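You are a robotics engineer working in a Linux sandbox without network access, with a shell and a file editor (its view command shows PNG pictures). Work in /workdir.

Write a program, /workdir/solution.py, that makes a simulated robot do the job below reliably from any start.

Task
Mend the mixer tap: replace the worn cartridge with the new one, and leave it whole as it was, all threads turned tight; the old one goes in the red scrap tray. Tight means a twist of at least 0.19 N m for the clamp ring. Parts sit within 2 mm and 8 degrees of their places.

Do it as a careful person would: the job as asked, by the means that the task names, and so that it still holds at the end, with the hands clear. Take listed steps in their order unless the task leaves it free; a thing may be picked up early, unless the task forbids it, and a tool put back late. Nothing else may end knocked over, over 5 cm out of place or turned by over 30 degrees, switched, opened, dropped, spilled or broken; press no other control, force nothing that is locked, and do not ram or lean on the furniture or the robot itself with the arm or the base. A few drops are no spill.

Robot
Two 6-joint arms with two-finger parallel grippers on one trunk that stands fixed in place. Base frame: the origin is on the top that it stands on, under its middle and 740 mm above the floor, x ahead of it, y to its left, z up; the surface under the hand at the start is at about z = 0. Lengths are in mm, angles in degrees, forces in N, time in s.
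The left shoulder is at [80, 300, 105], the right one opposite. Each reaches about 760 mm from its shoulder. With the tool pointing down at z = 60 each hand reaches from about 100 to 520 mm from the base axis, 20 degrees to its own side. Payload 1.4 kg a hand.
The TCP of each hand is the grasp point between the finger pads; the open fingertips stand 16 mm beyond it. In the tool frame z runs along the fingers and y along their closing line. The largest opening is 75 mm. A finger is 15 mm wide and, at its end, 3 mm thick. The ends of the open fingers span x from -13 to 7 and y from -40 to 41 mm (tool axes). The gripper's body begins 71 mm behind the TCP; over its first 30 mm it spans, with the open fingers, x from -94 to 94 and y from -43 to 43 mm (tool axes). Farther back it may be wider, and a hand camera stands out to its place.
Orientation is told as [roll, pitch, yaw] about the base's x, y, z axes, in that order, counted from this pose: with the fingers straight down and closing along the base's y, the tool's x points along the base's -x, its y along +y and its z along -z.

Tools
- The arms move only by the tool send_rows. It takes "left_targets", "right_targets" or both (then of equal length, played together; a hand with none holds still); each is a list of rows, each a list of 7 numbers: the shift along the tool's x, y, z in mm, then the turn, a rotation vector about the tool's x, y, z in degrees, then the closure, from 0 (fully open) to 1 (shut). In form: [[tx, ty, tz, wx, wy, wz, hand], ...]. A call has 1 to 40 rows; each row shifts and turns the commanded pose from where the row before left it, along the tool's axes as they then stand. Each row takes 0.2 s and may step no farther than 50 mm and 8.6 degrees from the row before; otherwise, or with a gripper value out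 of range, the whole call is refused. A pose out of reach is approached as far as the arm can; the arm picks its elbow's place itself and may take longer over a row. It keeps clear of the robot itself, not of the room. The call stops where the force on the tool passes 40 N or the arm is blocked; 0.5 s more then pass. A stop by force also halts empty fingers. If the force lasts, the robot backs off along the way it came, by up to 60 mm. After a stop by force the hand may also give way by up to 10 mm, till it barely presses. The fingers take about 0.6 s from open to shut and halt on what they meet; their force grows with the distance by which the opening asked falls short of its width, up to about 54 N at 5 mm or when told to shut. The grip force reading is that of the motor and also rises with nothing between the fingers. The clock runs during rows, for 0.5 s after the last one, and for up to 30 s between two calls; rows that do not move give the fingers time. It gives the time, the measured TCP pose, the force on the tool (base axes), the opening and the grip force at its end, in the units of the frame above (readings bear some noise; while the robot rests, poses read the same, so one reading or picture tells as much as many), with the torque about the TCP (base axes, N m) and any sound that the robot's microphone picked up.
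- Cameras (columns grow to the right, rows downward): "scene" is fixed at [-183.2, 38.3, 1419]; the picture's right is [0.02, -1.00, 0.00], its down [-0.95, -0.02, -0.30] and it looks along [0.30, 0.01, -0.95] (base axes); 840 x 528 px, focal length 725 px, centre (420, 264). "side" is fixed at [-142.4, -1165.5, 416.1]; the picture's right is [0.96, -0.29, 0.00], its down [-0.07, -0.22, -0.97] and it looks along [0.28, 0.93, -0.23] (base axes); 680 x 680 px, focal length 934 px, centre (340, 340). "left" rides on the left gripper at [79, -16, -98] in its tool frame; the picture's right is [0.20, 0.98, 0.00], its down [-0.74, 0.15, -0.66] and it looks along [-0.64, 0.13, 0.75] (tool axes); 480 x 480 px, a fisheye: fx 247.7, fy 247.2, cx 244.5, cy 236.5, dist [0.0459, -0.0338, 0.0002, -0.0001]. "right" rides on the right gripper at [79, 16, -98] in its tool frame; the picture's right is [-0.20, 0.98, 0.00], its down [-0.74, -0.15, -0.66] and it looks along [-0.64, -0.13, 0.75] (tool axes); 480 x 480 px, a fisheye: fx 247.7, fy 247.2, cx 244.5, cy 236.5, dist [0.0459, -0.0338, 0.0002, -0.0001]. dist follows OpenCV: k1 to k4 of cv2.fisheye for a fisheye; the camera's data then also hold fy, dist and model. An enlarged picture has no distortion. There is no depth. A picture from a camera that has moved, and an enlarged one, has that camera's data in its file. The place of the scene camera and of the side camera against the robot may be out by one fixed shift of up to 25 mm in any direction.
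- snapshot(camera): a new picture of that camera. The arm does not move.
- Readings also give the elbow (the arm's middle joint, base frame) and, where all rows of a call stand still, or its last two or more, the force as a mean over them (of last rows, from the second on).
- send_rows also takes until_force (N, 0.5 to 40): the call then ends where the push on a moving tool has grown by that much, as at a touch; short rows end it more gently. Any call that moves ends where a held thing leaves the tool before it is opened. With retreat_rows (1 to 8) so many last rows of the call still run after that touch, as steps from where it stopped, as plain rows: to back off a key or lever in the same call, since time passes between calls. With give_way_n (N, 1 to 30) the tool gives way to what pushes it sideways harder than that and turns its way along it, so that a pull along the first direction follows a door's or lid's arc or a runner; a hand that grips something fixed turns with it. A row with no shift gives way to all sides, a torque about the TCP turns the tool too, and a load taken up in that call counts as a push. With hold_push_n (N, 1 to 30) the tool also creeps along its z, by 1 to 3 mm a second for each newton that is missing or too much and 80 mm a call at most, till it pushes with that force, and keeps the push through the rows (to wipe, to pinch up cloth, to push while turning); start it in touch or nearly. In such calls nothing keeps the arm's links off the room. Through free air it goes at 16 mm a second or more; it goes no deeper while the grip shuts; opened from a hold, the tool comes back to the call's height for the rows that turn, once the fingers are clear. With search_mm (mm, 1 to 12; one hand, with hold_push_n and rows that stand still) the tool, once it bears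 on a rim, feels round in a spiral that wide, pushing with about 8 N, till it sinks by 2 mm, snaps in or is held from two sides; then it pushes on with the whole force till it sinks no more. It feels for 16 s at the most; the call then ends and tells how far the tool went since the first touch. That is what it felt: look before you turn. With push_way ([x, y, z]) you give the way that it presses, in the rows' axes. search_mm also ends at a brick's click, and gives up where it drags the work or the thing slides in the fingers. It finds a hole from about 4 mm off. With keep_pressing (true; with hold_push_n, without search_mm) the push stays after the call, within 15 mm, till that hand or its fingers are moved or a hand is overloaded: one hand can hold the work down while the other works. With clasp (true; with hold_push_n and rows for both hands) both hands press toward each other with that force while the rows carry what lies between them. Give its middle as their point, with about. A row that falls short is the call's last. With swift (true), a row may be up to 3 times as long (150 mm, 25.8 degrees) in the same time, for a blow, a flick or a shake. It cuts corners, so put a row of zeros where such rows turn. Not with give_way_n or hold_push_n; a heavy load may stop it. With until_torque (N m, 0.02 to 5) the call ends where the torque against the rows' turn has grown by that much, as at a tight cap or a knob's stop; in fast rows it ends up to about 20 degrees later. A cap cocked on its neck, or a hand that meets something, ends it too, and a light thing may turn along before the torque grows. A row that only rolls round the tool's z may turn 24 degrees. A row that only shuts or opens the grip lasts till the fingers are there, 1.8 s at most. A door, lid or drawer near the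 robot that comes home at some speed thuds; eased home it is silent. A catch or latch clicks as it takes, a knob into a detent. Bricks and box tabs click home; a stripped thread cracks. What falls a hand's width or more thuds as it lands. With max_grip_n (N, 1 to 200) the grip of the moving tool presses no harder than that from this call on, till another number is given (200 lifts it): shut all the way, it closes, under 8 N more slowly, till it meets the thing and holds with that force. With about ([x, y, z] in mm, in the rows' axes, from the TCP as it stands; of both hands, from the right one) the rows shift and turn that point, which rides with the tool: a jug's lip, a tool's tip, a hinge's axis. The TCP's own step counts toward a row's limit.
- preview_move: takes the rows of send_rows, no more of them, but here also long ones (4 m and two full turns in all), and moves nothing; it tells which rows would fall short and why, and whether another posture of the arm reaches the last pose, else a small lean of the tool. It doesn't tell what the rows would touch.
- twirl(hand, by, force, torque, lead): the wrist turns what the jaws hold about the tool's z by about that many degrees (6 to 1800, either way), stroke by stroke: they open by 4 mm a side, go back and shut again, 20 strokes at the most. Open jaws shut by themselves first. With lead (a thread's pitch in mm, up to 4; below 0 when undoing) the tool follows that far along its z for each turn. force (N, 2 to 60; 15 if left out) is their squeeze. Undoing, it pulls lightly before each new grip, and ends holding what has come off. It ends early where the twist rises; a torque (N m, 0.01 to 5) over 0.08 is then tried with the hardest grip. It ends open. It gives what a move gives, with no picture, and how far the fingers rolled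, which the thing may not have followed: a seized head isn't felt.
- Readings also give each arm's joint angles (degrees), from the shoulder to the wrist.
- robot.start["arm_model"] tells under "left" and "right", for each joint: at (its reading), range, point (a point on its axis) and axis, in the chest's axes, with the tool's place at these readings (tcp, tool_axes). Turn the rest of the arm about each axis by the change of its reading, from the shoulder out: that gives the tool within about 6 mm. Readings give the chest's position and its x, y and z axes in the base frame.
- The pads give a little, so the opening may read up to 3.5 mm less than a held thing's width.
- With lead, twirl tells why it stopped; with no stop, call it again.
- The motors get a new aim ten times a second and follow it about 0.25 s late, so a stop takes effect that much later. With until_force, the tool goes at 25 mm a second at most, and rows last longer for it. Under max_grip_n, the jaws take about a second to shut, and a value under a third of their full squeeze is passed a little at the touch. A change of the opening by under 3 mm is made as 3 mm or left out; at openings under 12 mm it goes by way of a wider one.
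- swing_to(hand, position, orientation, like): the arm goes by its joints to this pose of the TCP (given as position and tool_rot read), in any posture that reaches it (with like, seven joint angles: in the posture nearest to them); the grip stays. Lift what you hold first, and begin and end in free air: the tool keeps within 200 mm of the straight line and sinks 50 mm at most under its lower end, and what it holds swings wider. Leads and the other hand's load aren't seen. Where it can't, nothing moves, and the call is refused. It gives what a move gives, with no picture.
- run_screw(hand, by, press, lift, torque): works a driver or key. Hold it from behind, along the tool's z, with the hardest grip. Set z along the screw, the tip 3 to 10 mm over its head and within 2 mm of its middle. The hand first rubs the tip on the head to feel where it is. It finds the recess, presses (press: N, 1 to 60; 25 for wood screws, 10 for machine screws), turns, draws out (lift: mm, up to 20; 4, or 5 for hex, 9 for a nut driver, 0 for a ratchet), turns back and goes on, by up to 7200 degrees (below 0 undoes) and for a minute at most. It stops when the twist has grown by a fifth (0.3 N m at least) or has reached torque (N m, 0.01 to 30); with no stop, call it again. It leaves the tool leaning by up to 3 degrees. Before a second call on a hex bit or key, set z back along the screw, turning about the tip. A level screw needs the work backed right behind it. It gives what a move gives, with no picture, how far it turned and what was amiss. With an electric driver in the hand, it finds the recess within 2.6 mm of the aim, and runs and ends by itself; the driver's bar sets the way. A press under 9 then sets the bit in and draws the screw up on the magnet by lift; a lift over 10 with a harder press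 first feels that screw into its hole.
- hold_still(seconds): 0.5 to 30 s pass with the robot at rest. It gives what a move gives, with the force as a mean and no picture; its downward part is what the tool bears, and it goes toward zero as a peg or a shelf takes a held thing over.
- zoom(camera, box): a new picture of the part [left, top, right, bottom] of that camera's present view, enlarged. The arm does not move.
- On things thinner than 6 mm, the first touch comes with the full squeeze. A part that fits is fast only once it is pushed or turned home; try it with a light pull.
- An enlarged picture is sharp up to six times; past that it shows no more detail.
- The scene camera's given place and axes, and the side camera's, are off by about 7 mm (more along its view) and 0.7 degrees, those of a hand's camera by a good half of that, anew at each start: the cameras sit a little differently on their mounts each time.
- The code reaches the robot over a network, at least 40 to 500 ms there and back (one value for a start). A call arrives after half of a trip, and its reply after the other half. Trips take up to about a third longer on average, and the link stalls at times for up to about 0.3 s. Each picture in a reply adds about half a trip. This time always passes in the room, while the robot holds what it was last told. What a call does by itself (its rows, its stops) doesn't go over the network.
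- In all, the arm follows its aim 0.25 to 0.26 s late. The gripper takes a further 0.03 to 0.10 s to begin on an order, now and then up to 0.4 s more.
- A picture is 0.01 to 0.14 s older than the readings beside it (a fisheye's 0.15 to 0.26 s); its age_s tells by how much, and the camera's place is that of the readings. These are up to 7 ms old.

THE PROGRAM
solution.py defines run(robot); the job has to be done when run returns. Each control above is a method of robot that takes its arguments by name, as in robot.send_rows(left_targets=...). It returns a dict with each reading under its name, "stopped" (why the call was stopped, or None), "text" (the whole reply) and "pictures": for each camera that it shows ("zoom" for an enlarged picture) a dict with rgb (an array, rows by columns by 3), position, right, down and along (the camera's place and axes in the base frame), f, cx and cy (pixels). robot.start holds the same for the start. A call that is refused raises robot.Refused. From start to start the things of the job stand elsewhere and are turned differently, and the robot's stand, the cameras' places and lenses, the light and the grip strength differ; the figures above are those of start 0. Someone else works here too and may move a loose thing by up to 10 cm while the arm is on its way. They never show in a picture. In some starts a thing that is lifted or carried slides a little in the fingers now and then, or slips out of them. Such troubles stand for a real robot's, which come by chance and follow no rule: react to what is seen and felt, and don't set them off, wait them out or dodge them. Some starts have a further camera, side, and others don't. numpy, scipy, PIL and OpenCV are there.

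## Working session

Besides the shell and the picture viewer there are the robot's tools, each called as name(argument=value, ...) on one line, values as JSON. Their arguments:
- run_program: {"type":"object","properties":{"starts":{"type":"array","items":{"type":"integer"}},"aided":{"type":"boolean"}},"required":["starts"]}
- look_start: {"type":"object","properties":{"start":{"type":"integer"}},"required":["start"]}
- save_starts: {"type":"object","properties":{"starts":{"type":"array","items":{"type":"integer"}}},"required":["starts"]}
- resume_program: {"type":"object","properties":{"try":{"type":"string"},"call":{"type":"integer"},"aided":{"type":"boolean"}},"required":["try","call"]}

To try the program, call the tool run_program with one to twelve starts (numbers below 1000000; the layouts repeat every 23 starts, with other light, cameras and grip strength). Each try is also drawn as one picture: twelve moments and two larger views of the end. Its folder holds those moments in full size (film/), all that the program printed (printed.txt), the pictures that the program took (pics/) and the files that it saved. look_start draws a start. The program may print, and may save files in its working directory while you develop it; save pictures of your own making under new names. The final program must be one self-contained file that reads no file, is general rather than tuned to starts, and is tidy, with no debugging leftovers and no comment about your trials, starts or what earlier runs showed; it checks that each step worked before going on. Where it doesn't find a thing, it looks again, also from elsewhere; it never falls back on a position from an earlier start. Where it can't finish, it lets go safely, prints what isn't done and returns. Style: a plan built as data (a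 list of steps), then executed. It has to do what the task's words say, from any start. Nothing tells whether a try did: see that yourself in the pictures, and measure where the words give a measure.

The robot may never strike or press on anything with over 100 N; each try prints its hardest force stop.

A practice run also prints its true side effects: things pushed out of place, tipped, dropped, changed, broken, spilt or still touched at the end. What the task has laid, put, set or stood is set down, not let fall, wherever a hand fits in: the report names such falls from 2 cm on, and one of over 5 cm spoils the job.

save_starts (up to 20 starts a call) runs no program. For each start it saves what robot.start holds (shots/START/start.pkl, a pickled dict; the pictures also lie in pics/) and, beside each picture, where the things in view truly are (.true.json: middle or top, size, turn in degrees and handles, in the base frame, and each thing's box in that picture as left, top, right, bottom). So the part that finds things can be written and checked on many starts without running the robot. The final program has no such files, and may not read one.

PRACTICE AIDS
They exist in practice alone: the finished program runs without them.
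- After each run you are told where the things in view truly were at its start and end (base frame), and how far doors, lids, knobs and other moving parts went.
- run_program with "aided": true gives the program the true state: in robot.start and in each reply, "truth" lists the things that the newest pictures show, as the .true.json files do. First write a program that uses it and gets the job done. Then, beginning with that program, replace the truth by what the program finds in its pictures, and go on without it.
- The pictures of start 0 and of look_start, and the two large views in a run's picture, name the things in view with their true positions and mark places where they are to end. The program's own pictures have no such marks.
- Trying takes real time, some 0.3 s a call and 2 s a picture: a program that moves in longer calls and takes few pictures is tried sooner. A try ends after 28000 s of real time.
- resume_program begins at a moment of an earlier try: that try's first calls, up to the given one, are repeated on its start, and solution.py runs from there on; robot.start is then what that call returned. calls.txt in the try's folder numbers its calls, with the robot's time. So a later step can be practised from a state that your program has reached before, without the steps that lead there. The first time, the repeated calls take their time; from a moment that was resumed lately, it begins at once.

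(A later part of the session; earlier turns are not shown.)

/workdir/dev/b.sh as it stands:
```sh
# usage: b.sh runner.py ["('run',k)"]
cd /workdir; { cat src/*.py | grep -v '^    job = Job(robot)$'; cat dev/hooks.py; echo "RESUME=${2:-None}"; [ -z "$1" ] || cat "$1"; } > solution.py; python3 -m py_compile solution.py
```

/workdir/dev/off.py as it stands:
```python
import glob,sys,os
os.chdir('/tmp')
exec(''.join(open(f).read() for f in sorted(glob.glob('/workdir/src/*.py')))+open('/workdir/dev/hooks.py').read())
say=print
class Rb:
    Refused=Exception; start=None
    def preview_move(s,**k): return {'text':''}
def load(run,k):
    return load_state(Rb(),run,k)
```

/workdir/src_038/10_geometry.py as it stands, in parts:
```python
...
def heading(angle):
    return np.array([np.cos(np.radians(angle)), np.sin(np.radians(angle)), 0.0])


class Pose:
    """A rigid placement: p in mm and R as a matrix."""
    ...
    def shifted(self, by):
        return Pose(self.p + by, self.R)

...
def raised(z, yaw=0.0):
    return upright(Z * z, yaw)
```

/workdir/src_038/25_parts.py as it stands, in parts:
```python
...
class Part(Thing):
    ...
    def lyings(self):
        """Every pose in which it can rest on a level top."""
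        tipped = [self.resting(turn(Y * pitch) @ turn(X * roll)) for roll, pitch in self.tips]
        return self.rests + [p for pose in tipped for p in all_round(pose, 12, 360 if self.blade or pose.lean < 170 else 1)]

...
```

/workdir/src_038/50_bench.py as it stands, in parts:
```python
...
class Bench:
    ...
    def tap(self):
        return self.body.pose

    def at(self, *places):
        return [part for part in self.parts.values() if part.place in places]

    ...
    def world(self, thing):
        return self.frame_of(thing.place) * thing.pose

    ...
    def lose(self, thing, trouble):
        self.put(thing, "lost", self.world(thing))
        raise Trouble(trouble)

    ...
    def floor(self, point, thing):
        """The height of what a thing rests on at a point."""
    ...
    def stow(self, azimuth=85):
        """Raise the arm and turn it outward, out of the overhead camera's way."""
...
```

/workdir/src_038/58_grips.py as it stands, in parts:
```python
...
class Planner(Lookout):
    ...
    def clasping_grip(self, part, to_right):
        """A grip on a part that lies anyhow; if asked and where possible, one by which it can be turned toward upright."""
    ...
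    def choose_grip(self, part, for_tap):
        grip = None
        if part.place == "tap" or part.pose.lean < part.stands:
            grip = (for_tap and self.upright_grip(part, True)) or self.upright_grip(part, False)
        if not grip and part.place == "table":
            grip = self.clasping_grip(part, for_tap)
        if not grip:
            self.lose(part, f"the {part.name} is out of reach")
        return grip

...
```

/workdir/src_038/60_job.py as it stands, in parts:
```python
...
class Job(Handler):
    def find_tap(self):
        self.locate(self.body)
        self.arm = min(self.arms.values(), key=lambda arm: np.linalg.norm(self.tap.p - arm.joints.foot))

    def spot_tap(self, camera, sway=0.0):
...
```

```bash
cd /workdir
cp -r src src_038; cat > dev/t26.py <<'E'
import sys; sys.path.insert(0,'/workdir/dev')
from off import *
import off, builtins
job=load('033_start4','12'); off.say=lambda *a: None
left=job.arms['left']; home=left.tool; rng=np.random.default_rng(1)
for name in ('lever','ring'):
  part=job.parts[name]; L=part.lyings(); L=[p for p in L if p.lean>30]
  for stowed in (0,1):
    left.tool=Pose(left.joints.foot+heading(85)*300+Z*310) if stowed else home
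    print(name,'stowed',stowed)
    for x in (200,300,400):
        row=[]
        for y in (100,150,200,250,300):
            ok=0
            for k in range(6):
                p=np.array([x,y,0.]); part.place='table'; part.pose=L[rng.integers(len(L))].shifted(p+Z*job.floor(p,part))
                ok+=job.clasping_grip(part,False) is not None
            row.append(ok)
        print('  x',x,row,flush=True)
  part.place='tap'; part.pose=raised(part.seat)
E
timeout 560 python3 dev/t26.py
```

```text
lever stowed 0
  x 200 [6, 6, 0, 0, 0]
  x 300 [6, 3, 0, 0, 0]
  x 400 [5, 3, 0, 0, 0]
lever stowed 1
  x 200 [6, 5, 6, 3, 4]
  x 300 [6, 6, 4, 4, 5]
  x 400 [6, 5, 5, 4, 0]
ring stowed 0
  x 200 [6, 6, 0, 0, 0]
  x 300 [6, 6, 0, 0, 0]
  x 400 [6, 6, 0, 0, 0]
ring stowed 1
  x 200 [6, 6, 6, 6, 3]
  x 300 [6, 6, 6, 6, 3]
  x 400 [6, 6, 6, 3, 0]
```

```bash
cd /workdir && python3 - <<'E'
p='src/50_bench.py'; s=open(p).read()
s=s.rstrip('\n')+'''

    def make_room(self, point):
        """Stow the idle arm if a point lies on its side."""
        working, self.arm = self.arm, self.arm_near(point)
        try:
            if self.arm is not working:
                self.stow()
        finally:
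            self.arm = working

'''
s=s.replace('''    def at(self, *places):''','''    def arm_near(self, point):
        return min(self.arms.values(), key=lambda arm: np.linalg.norm(point - arm.joints.foot))

    def at(self, *places):''')
open(p,'w').write(s)
p='src/60_job.py'; s=open(p).read()
s=s.replace("        self.arm = min(self.arms.values(), key=lambda arm: np.linalg.norm(self.tap.p - arm.joints.foot))\n","        self.arm = self.arm_near(self.tap.p)\n")
open(p,'w').write(s)
p='src/58_grips.py'; s=open(p).read()
s=s.replace('''        if not grip:
            self.lose(part, f"the {part.name} is out of reach")''','''        if not grip:
            self.make_room(self.world(part).p)
            self.lose(part, f"the {part.name} is out of reach")''')
open(p,'w').write(s)
E
head -2 runs/036_start4/calls.txt; tail -1 runs/036_start4/calls.txt; python3 - <<'E'
import pickle
for k in (0,5,11,16):
    s=pickle.load(open(f'/workdir/shots/{k}/start.pkl','rb')); print(k,s['left_position'],s['right_position'])
E
sh dev/b.sh "" "('036_start4','12_4')"
```

```text
1 0.3 s snapshot
2 16.3 s zoom
623 1748.4 s send_rows
0 [392.7, 295.7, 109.4] [398.4, -295.4, 124.7]
5 [396.9, 295.2, 128.4] [396.1, -294.9, 122.3]
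11 [298.0, 244.0, 126.2] [397.3, -295.7, 119.1]
16 [297.6, 243.0, 135.9] [396.5, -295.6, 126.5]
```

View /workdir/runs/038_start108/film.png

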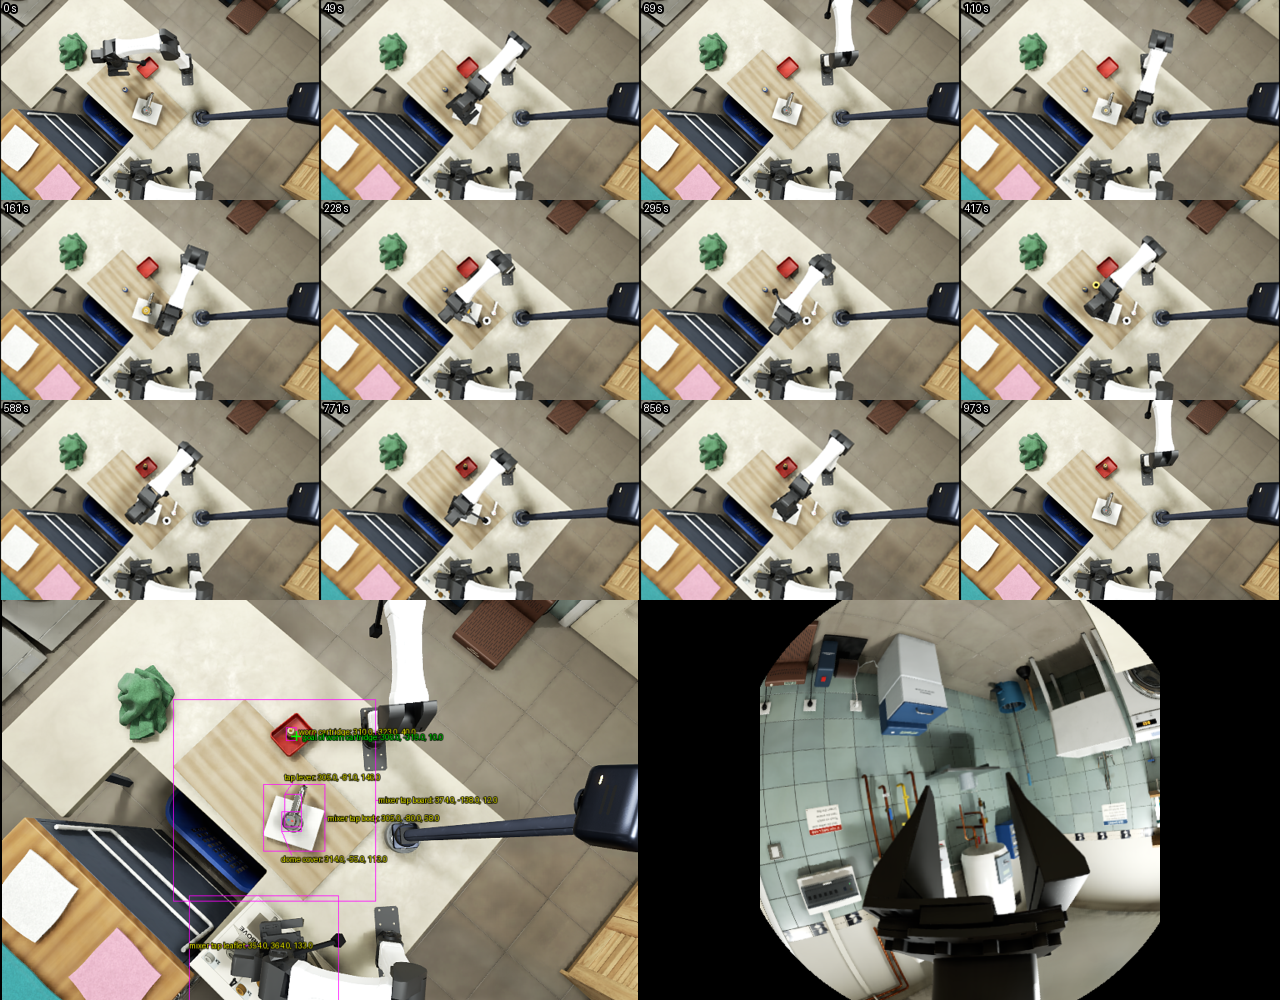

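resume_program(try="036_start4", call=609, aided=true)

```text
start 4: the program ran to its end; ended at 2069 s after 143 calls; force stops 0; side effects: none; picture: runs/039_start4/film.png
truly, at the start (base frame, mm): mixer tap body middle [293.0, -97.0, 58.0], turned -95.0 degrees; new cartridge middle [155.0, -119.0, 30.0], turned -138.0 degrees; dome cover middle [320.0, -100.0, 113.0], turned -95.0 degrees; tap lever middle [293.0, -97.0, 146.0], turned -95.0 degrees; scrap top [322.0, -288.0, 12.0], turned 48.0 degrees; red scrap tray middle [322.0, -288.0, 22.0], turned 48.0 degrees; mixer tap board middle [338.0, -143.0, 12.0], turned -90.0 degrees; mixer tap leaflet middle [624.0, 261.0, 133.0], turned -92.0 degrees; green t-shirt middle [361.0, -602.0, 32.0], its own corners (two of the hem, then the upper outer ends) [[365.0, -681.0, 1.0], [357.0, -609.0, 1.0], [459.0, -553.0, 1.0], [284.0, -657.0, 1.0]], the middle of its top edge [383.0, -518.0, 5.0], 20% lying open; water purifier board middle [310.0, -30.0, -168.0], turned -90.0 degrees; cotton buds box middle [205.0, 228.0, -276.0], turned 90.0 degrees
truly, at the end (base frame, mm): mixer tap body middle [295.0, -96.0, 58.0], turned -95.0 degrees; new cartridge middle [322.0, -99.0, 116.0], turned -95.0 degrees; dome cover middle [322.0, -99.0, 113.0], turned -96.0 degrees; tap lever middle [295.0, -96.0, 146.0], turned -95.0 degrees; worn cartridge middle [328.0, -288.0, 42.0], turned -88.0 degrees; scrap top [325.0, -286.0, 12.0], turned 48.0 degrees; mixer tap leaflet middle [624.0, 261.0, 133.0], turned -92.0 degrees; green t-shirt middle [361.0, -602.0, 32.0], its own corners (two of the hem, then the upper outer ends) [[365.0, -681.0, 1.0], [357.0, -609.0, 1.0], [459.0, -553.0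, 1.0], [284.0, -657.0, 1.0]], the middle of its top edge [383.0, -518.0, 5.0], 20% lying open; cotton buds box middle [205.0, 228.0, -276.0], turned 90.0 degrees; water purifier board middle [310.0, -30.0, -168.0], turned -90.0 degrees
The tap is mended and the worn cartridge is in the scrap tray.
```

```bash
cd /workdir && cat dev/final.sh && sh dev/final.sh && wc -l solution.py && ls
```

```text
cd /workdir; cat src/*.py | grep -v '# DEV$' > solution.py; python3 -m py_compile solution.py && python3 -m pyflakes solution.py 2>/dev/null; wc -l solution.py; awk 'length>130' solution.py | wc -l
1925 solution.py
3
1925 solution.py
__pycache__
dev
pics
runs
shots
solution.py
src
src_025
src_026
src_038
start0
v
```

```bash
cd /workdir && sed -n 1,480p solution.py
```

```text
"""Replace the cartridge of a mixer tap.

The things of the job are found by fitting the outlines of their shapes to the camera pictures. The arm nearer to the
tap learns its own errors there, takes off the lever, the dome cover and the clamp ring, sets the worn cartridge in the
scrap tray, and builds the tap up again around the new one. PLAN, at the end, lists the steps; each checks its result
and is tried again, after a search for whatever has moved or fallen, if it has not worked.
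"""
from dataclasses import dataclass
from functools import cached_property

import cv2
import numpy as np
from scipy.optimize import least_squares
from scipy.spatial.transform import Rotation

# ---------------------------------------------------------------- poses

X, Y, Z = np.eye(3)


def unit(v):
    return v / (np.linalg.norm(v, axis=-1, keepdims=True) + 1e-12)


def turn(rotvec):
    return Rotation.from_rotvec(rotvec, degrees=True).as_matrix()


def rotvec(matrix):
    return Rotation.from_matrix(matrix).as_rotvec(degrees=True)


def swivel(a, b):
    """The least turn that takes one direction to another."""
    axis = np.cross(a, b)
    return turn(unit(axis) * np.degrees(np.arctan2(np.linalg.norm(axis), a @ b)))


def wrap(angle, period=360.0):
    return (angle + period / 2) % period - period / 2


def bearing(v):
    return float(np.degrees(np.arctan2(v[1], v[0])))


def heading(angle):
    return np.array([np.cos(np.radians(angle)), np.sin(np.radians(angle)), 0.0])


class Pose:
    """A rigid placement: p in mm and R as a matrix."""

    def __init__(self, p=(0, 0, 0), R=None):
        self.p = np.array(p, float)
        self.R = np.eye(3) if R is None else np.array(R, float)

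    def __mul__(self, other):
        return Pose(self.R @ other.p + self.p, self.R @ other.R)

    def __call__(self, points):
        return np.asarray(points, float) @ self.R.T + self.p

    @property
    def inv(self):
        return Pose(-self.R.T @ self.p, self.R.T)

    @property
    def yaw(self):
        return bearing(self.R[:, 0])

    @property
    def lean(self):
        return float(np.degrees(np.arccos(np.clip(self.R[2, 2], -1, 1))))

    def shifted(self, by):
        return Pose(self.p + by, self.R)

    def nudged(self, twist):
        return Pose(self.p + twist[:3], turn(twist[3:]) @ self.R)

    def twist_to(self, other):
        return np.r_[other.p - self.p, rotvec(other.R @ self.R.T)]


def upright(p, yaw=0.0):
    return Pose(p, turn(Z * yaw))


def raised(z, yaw=0.0):
    return upright(Z * z, yaw)


# ---------------------------------------------------------------- shapes and their outlines

def stroke(a, b, pitch):
    """Points and tangents along a straight edge."""
    n = max(2, int(np.linalg.norm(b - a) / pitch))
    return a + np.outer((np.arange(n) + 0.5) / n, b - a), np.tile(unit(b - a), (n, 1))


class Solid:
    """A shape placed by at, within the box from low to high of its own frame."""
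    SAMPLES = np.linspace(0.02, 0.98, 14) ** 1.5

    def __init__(self, at, low, high):
        self.at, self.back, self.low, self.high = at, at.inv, np.array(low, float), np.array(high, float)

    def hides(self, points, eye, margin):
        """Which points it hides from the eye, when grown by a margin."""
        points = self.back(points)
        way = unit(self.back(eye) - points) + 1e-9
        ends = np.array([self.low - margin - points, self.high + margin - points]) / way
        enter, leave = np.maximum(ends.min(axis=0).max(axis=1), 0.6), ends.max(axis=0).min(axis=1)
        met = leave > enter
        if met.any():
            steps = enter[met, None] + (leave - enter)[met, None] * self.SAMPLES
            met[met] = self.holds(points[met, None] + way[met, None] * steps[..., None], margin).any(axis=1)
        return met


class Lathe(Solid):
    """A turned solid: outer and inner are (radius, height) profiles from the bottom up."""

    def __init__(self, outer, inner=(), lines=(), plain=(), at=Pose()):
        self.outer, self.inner = np.array(outer, float), np.array(inner, float)
        self.circles = [c for c in (*outer, *inner, *lines) if c not in plain]
        r = self.outer[:, 0].max()
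        super().__init__(at, (-r, -r, outer[0][1]), (r, r, outer[-1][1]))

    def edges(self, eye, pitch):
        eye, found = self.back(eye), []
        for r, z in self.circles:
            n = max(20, int(2 * np.pi * r / pitch))
            a = np.arange(n) * 2 * np.pi / n
            found.append((np.c_[r * np.cos(a), r * np.sin(a), np.full(n, z)], np.c_[-np.sin(a), np.cos(a), 0 * a]))
        for (r0, z0), (r1, z1) in zip(self.outer, self.outer[1:]):
            if z1 - z0 < 1.5:
                continue
            c = (r0 + (r1 - r0) / (z1 - z0) * (eye[2] - z0)) / (np.hypot(eye[0], eye[1]) + 1e-9)
            for side in (-1, 1) if abs(c) < 1 else ():
                out = heading(bearing(eye) + side * np.degrees(np.arccos(c)))
                found.append(stroke(out * r0 + Z * z0, out * r1 + Z * z1, pitch))
        return [(self.at(p), t @ self.at.R.T) for p, t in found]

    def holds(self, points, margin):
        r, z = np.hypot(points[..., 0], points[..., 1]), points[..., 2]
        inside = r < np.interp(z, self.outer[:, 1], self.outer[:, 0]) + margin
        if len(self.inner):
            inside &= r > np.interp(z, self.inner[:, 1], self.inner[:, 0]) - margin
        return inside


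class Box(Solid):
    """A box with rounded edges; creases tells whether edges inside its outline show."""

    def __init__(self, size, at, rounding, creases=True):
        self.half, self.rounding, self.creases = np.array(size) / 2, rounding, creases
        super().__init__(at, -self.half, self.half)

    def edges(self, eye, pitch):
        eye, core, found = self.back(eye), self.half - self.rounding, []
        for along, u, v in ((X, Y, Z), (Y, Z, X), (Z, X, Y)):
            for n1, n2 in ((u, v), (u, -v), (-u, v), (-u, -v)):
                mid = (n1 + n2) * core
                a, b = (eye - mid) @ n1, (eye - mid) @ n2
                if a * b < 0:
                    out = unit(n1 * abs(b) + n2 * abs(a))
                elif a > 0 and self.creases:
                    out = unit(n1 + n2)
                else:
                    continue
                mid = mid + out * self.rounding
                found.append(stroke(mid - along * core, mid + along * core, pitch))
        return [(self.at(p), t @ self.at.R.T) for p, t in found]

    def holds(self, points, margin):
        beyond = np.abs(points) - (self.half - self.rounding)
        return np.linalg.norm(np.maximum(beyond, 0), axis=-1) < self.rounding + margin


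class Finger(Solid):
    """A gripper finger in the tool frame; sections are (z, far x, near x, inner y, outer y) from root to tip."""

    def __init__(self, sections, side, width):
        self.sections, self.side, self.pad = np.array(sections, float), side, width / 2
        z, far, near, face, back = self.sections.T
        ys = sorted(side * (self.pad + y) for y in (face.min(), back.max()))
        super().__init__(Pose(), (far.min(), ys[0], z.min()), (near.max(), ys[1], z.max()))

    def edges(self, eye, pitch):
        z, far, near, face, back = self.sections[1:].T
        inner = np.c_[far, self.side * (self.pad + face), z]
        outer = np.c_[near, self.side * (self.pad + back), z]
        corners = [*inner, np.r_[near[-1], inner[-1, 1:]], *outer[::-1]]
        return [stroke(a, b, pitch) for a, b in zip(corners, corners[1:])]

    def holds(self, points, margin):
        x, y, z = points[..., 0], points[..., 1] * self.side - self.pad, points[..., 2]
        far, near, face, back = (np.interp(z, self.sections[:, 0], self.sections[:, k]) for k in (1, 2, 3, 4))
        return (x > far - margin) & (x < near + margin) & (y > face - margin) & (y < back + margin) & (margin > 0)


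def rod(a, b, radius):
    a, b = np.array(a, float), np.array(b, float)
    length, way = np.linalg.norm(b - a), unit(b - a)
    ends = [(radius, 0), (radius, length)]
    return Lathe(ends, plain=ends, at=Pose(a, np.c_[np.cross(Y, way), Y, way]))


class Placed:
    """Shapes set at a pose."""

    def __init__(self, shapes, at):
        self.shapes, self.at, self.back = shapes, at, at.inv

    def edges(self, eye, pitch):
        eye = self.back(eye)
        return [(self.at(p), t @ self.at.R.T) for s in self.shapes for p, t in s.edges(eye, pitch)]

    def hides(self, points, eye, margin):
        points, eye = self.back(points), self.back(eye)
        return np.any([shape.hides(points, eye, margin) for shape in self.shapes], axis=0)


# ---------------------------------------------------------------- the parts (mm; z up from each part's foot)
# The tap's x runs along its spout, the lever's along its blade, a cartridge's along the slot in its foot.

def dot(y):
    return Lathe([(2.95, -0.01), (2.95, 0)], plain=[(2.95, -0.01)], at=Pose((0, y, 24.2)))


BOARD_TOP, PLATE_TOP, TRAY_FLOOR = 8.0, 24.3, 4.0
BODY = [Box((123.8, 150, 24.3), raised(12.15), 4.5, creases=False),
        Lathe([(28, 24.3), (28, 26.5), (25.5, 29), (25.6, 86.7), (25.35, 88.3), (18.07, 88.31), (18.07, 99.15), (17.25, 100)],
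              inner=[(0, 78), (16.1, 78.01), (16.1, 100)], plain=[(0, 78), (16.1, 78.01), (18.07, 88.31)]),
        rod((20, 0, 51.8), (85, 0, 63.5), 10.1),
        Box((26.8, 3.7, 8), raised(78), 0.3, creases=False)]
SPOUT_TIP = Box((36, 23, 42), Pose((100, 0, 55)), 10)
CARTRIDGE = [Lathe([(14.15, 0), (14.5, 4.7), (14.53, 33.05), (13.5, 34.1), (10.05, 34.11), (10.05, 42.1), (9, 43.1)],
                   lines=[(14.53, 6.9), (14.53, 9.95), (14.53, 24), (14.53, 30)]),
             Box((9.08, 9.08, 20), raised(50.1), 1.2)]
RING = [Lathe([(21.77, 0), (21.77, 25.3), (21.4, 25.8)], inner=[(18.3, 0), (18.3, 21.8), (11.04, 21.81), (11.04, 25.8)],
              plain=[(18.3, 21.8), (11.04, 21.81)])]
DOME = [Lathe([(25.5, 0), (25.5, 30), (22.5, 33)], inner=[(23, 0), (23, 30), (12, 30.01), (12, 33)], plain=[(23, 30)])]
LEVER = [Lathe([(15, 0), (15, 21.5), (12.5, 24.15)]),
         Box((60, 14, 5), Pose((39.6, 0, 23.5), turn(Y * -8)), 1.0, creases=False), dot(5), dot(-5)]
FINGER = [(-71, -50, 5.5, 1.8, 35), (-30, -48.1, 5.3, 1.8, 15.7), (-10.1, -31, 5.1, 0.95, 7.6), (16.6, -8.1, 5.1, -0.15, 2.7)]
TRAY = [Box((110, 90, 28), raised(14), 2.0, creases=False)]
BOARD = [Box((300, 560, BOARD_TOP), raised(BOARD_TOP / 2), 0.5, creases=False)]
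RED, BLUE = 0, 2
ANY_WAY = tuple(range(0, 360, 15))


def fingers(width):
    return [Finger(FINGER, side, width) for side in (1, -1)]


def all_round(pose, step=8.0, span=360):
    return [raised(0, yaw) * pose for yaw in np.arange(0, span, step)]


@dataclass(eq=False)
class Thing:
    name: str
    shapes: list
    radius: float
    height: float
    rests: list          # the upright poses in which it can stand on a level top
    place: str = "lost"  # "tap", "hand", "table" or "lost"
    pose: Pose = None    # in the frame of its place; of a lost thing, where it was last
    tint: tuple = None   # a colour channel, and whether the thing is strongly of that colour


@dataclass
class Clasp:
    """A way to hold a fallen part: where, across which directions, how wide, and between which leans of the part."""
    point: np.ndarray
    across: list
    width: float
    leans: tuple = (0, 180)
    rights: bool = False   # whether the part can be turned toward upright by it

    def lines(self, pose):
        """The most nearly level directions across which it can close on a part at a pose."""
        lines = np.r_[self.across, np.negative(self.across)] @ pose.R.T
        slopes = np.abs(lines[:, 2])
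        return lines[(slopes < min(0.4 if self.rights else 0.65, slopes.min() + 0.1)) & (self.leans[0] <= pose.lean <= self.leans[1])]


@dataclass(eq=False)
class Part(Thing):
    seat: float = 0.0    # height of its foot in the whole tap
    mouth: float = 0.0   # height of its foot where it first meets a close fit
    entry: float = 0.0   # height of its foot where it is clear of the rest of the tap
    pinch: float = 0.0   # where the fingers hold it, above its foot
    width: float = 0.0   # its width there
    facings: tuple = (0,)    # its own bearings along which the fingers may point
    spins: tuple = ANY_WAY   # turns that leave it as it was
    blade: float = 0.0   # how far it stands out along its x
    stands: float = 12.0     # the most that it may lean and still be gripped as if upright
    snaps: bool = False  # whether it goes home with a snap
    tips: tuple = ()     # (roll, pitch) of the ways in which it can lie when it has fallen
    clasps: tuple = ()

    def balls(self):
        """Balls (x, y, z, radius) that cover it."""
        stack = [(0, 0, z, self.radius) for z in np.linspace(12, self.height - 12, 3)]
        return np.array(stack + [(x, 0, self.height, 9) for x in np.arange(20, self.blade, 15)])

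    def resting(self, R):
        """The pose with this attitude in which it touches the level z = 0, with its middle over the origin."""
        points = np.concatenate([p for p, _ in Placed(self.shapes, Pose(R=R)).edges(1e4 * (X + Y / 3), 2)])
        return Pose((*-R[:2, 2] * self.height / 2, -points[:, 2].min()), R)

    def underside(self, pose):
        return pose.p[2] - self.resting(pose.R).p[2]

    def lyings(self):
        """Every pose in which it can rest on a level top."""
        tipped = [self.resting(turn(Y * pitch) @ turn(X * roll)) for roll, pitch in self.tips]
        return self.rests + [p for pose in tipped for p in all_round(pose, 12, 360 if self.blade or pose.lean < 170 else 1)]

    def leanings(self):
        """Poses in which it may be caught on or between other things."""
        tips = [(0, pitch) for pitch in range(15, 180, 15)]
        if self.blade:
            tips = [(roll, pitch) for roll in range(0, 360, 24) for pitch in range(-40, 41, 20)]
        tipped = [self.resting(turn(Y * pitch) @ turn(X * roll)).shifted(Z * 7) for roll, pitch in tips]
        return [p for pose in tipped for p in all_round(pose, 15)]


def round_clasps(length, waist, *others):
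    """By the waist and by other sections, each given as (height, width), and from end to end."""
    across = [heading(a) for a in range(0, 180, 10)]
    sections = [Clasp(Z * height, across, width, rights=(height, width) == waist) for height, width in (waist, *others)]
    return sections + [Clasp(Z * length / 2, [Z], length)]


def lever_clasps():
    blade, face = np.array([33, 0, 22.6]), turn(Y * -8) @ Z
    return [Clasp(Z * 13, [heading(a) for a in (72, 90, 108)], 30, (0, 50), rights=True),
            Clasp(blade, [Y], 14, (0, 50)), Clasp(blade + (17, 0, 2.4), [Y], 14, (0, 50)),
            Clasp(blade, [face], 5, (50, 130), rights=True), Clasp(Z * 12, [Z], 24, (50, 130)),
            Clasp(Z * 8, [X], 30, (130, 180), rights=True), Clasp(Z * 8, [heading(a) for a in range(0, 180, 20)], 30, (130, 180))]


def tap_parts():
    cartridge = dict(shapes=CARTRIDGE, radius=15, height=60, rests=[Pose()], seat=78, mouth=100, entry=100, pinch=55,
                     width=9, facings=(0, 90, 180, 270), spins=(0, 180), tips=[(90, 0)],
                     clasps=round_clasps(60, (22, 29), (8, 29), (53, 10.5)))
    tube = dict(rests=[Pose()], entry=138, pinch=14, tips=[(90, 0), (180, 0)])
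    parts = {
        "worn": Part("worn cartridge", **cartridge, tint=(BLUE, False)),
        "ring": Part("clamp ring", RING, 22, 26, **tube, seat=90.3, mouth=100, width=43.5,
                     clasps=round_clasps(26, (13, 43.5))),
        "dome": Part("dome cover", DOME, 26, 33, **tube, seat=88.3, mouth=116, width=51, snaps=True,
                     clasps=round_clasps(33, (16, 51))),
        "lever": Part("lever", LEVER, 15, 26, all_round(Pose()), seat=122, mouth=138, entry=138, pinch=12.5, width=30,
                      facings=(162, 171, 180, 189, 198), spins=(0,), blade=70, stands=35, snaps=True,
                      tips=[(90, 6.6), (-90, 6.6), (180, -4.2), (0, 24.7)], clasps=lever_clasps()),
    }
    for part in parts.values():
        part.place, part.pose = "tap", raised(part.seat)
    return {**parts, "new": Part("new cartridge", **cartridge, tint=(BLUE, True))}


# ---------------------------------------------------------------- fitting shapes to pictures

CAMERA_AXES = ("right", "down", "along")


def camera_pose(picture):
    return Pose(picture["position"], Rotation.from_matrix(np.array([picture[k] for k in CAMERA_AXES]).T).as_matrix())


class View:
    """One picture with its camera."""
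    BINS = 12

    def __init__(self, picture, shift=0.0):
        self.rgb = np.asarray(picture["rgb"])
        self.eye = np.array(picture["position"], float) + shift
        self.axes = np.array([picture[k] for k in CAMERA_AXES], float)
        self.f = np.array([picture["f"], picture.get("fy", picture["f"])], float)
        self.centre = np.array([picture["cx"], picture["cy"]], float) - 0.5
        self.dist = np.array(picture["dist"]) if picture.get("model") == "fisheye" else None
        self.size = np.array(self.rgb.shape[1::-1])

    def _bend(self, angle):
        return angle * (1 + sum(k * angle ** (2 * i + 2) for i, k in enumerate(self.dist)))

    def pixel(self, points):
        c = (np.asarray(points, float) - self.eye) @ self.axes.T
        if self.dist is None:
            return self.centre + self.f * c[..., :2] / np.maximum(c[..., 2:], 1e-3)
        r = np.linalg.norm(c[..., :2], axis=-1, keepdims=True) + 1e-9
        return self.centre + self.f * c[..., :2] / r * self._bend(np.arctan2(r, c[..., 2:]))

    def ray(self, pixels):
        q = (np.asarray(pixels, float) - self.centre) / self.f
        if self.dist is not None:
            r = np.linalg.norm(q, axis=-1, keepdims=True) + 1e-9
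            angles = np.linspace(0, 1.4, 400)
            q = q / r * np.tan(np.interp(r, self._bend(angles), angles))
        return unit(np.concatenate([q, np.ones_like(q[..., :1])], axis=-1) @ self.axes)

    def on_level(self, pixels, z):
        ray = self.ray(pixels)
        return self.eye + ray * (z - self.eye[2]) / np.minimum(ray[..., 2:], -1e-3)

    def shows(self, pixels, border=3):
        inside = ((pixels > border) & (pixels < self.size - 1 - border)).all(axis=-1)
        if self.dist is not None:
            inside &= np.linalg.norm(pixels - self.centre, axis=-1) < 1.06 * self.f[0]
        return inside

    def colours(self, pixels):
        u = np.asarray(pixels, np.float32).reshape(-1, pixels.shape[-2], 2)
        found = cv2.remap(self.smooth, u[..., 0], u[..., 1], cv2.INTER_CUBIC, borderMode=cv2.BORDER_REPLICATE)
        return found.reshape(*pixels.shape[:-1], 3)

    def scale(self, point):
        """Pixels per mm at a point."""
        ray = unit(point - self.eye)
        a = unit(np.cross(ray, self.axes[0]))
        ends = self.pixel(np.array([point + a, point + np.cross(ray, a)])) - self.pixel(point)
        return float(np.linalg.norm(ends, axis=1).mean())

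    @cached_property
    def smooth(self):
        return cv2.GaussianBlur(self.rgb.astype(np.float32), (0, 0), 0.8)

    @cached_property
    def slopes(self):
        """Every pixel's edge strength and direction."""
        soft = cv2.GaussianBlur(self.smooth, (0, 0), 0.7)
        gx, gy = (cv2.Scharr(soft, cv2.CV_32F, a, 1 - a) / 32 for a in (1, 0))
        xx, yy, xy = (np.einsum("ijk,ijk->ij", a, b) for a, b in ((gx, gx), (gy, gy), (gx, gy)))
        return np.sqrt((xx + yy + np.hypot(xx - yy, 2 * xy)) / 2), np.arctan2(2 * xy, xx - yy) / 2

    @cached_property
    def faint(self):
        """The least edge strength that stands out from the grain."""
        return max(2.5, 2.5 * float(np.percentile(self.slopes[0][self.smooth[..., 1] > 20], 35)))

    @cached_property
    def gaps(self):
        """For each edge direction, every pixel's distance to the nearest such edge."""
        strength, angle = self.slopes
        dx, dy = ((16 * strength * f(angle)).astype(np.int16) for f in (np.cos, np.sin))
        edge = cv2.Canny(dx, dy, 16 * self.faint, 32 * self.faint, L2gradient=True) > 0
        blank = np.ones((self.BINS, *edge.shape), np.uint8)
        blank[:, edge] = np.abs(wrap(np.degrees(angle[edge]) - 180 * np.arange(self.BINS)[:, None] / self.BINS, 180)) > 18
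        return np.array([cv2.distanceTransform(layer, cv2.DIST_L2, 3) for layer in blank])


class Outline:
    """The visible edge points of a placed model in one view, and how they move with its pose."""

    def __init__(self, view, shapes, pose, screens, spacing):
        model = Placed(shapes, pose)
        self.view, self.scale = view, view.scale(pose.p)
        parts = [(p, t, np.full(len(p), i)) for i, shape in enumerate(shapes)
                 for p, t in Placed([shape], pose).edges(view.eye, max(0.6, spacing / self.scale))]
        points, tangents, part = (np.concatenate(a) for a in zip(*parts))
        keep = view.shows(view.pixel(points))
        keep[keep] = ~model.hides(points[keep], view.eye, -0.12)
        for screen in screens:
            keep[keep] = ~screen.hides(points[keep], view.eye, 0.8)
        self.points, self.part, self.keep = points[keep], part[keep], keep
        self.at = view.pixel(self.points)
        rate = np.stack([(view.pixel(self.points + 0.01 * e) - self.at) / 0.01 for e in (X, Y, Z)], axis=-1)
        along = unit(np.einsum("nij,nj->ni", rate, tangents[keep]))
        self.normal = np.c_[-along[:, 1], along[:, 0]]
        spin = np.stack([np.cross(e, self.points - pose.p) for e in (X, Y, Z)], axis=-1) * np.pi / 180
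        self.rate = np.concatenate([rate, rate @ spin], axis=-1)
        self.across = np.einsum("ni,nij->nj", self.normal, self.rate)

    def gaps(self, twists):
```

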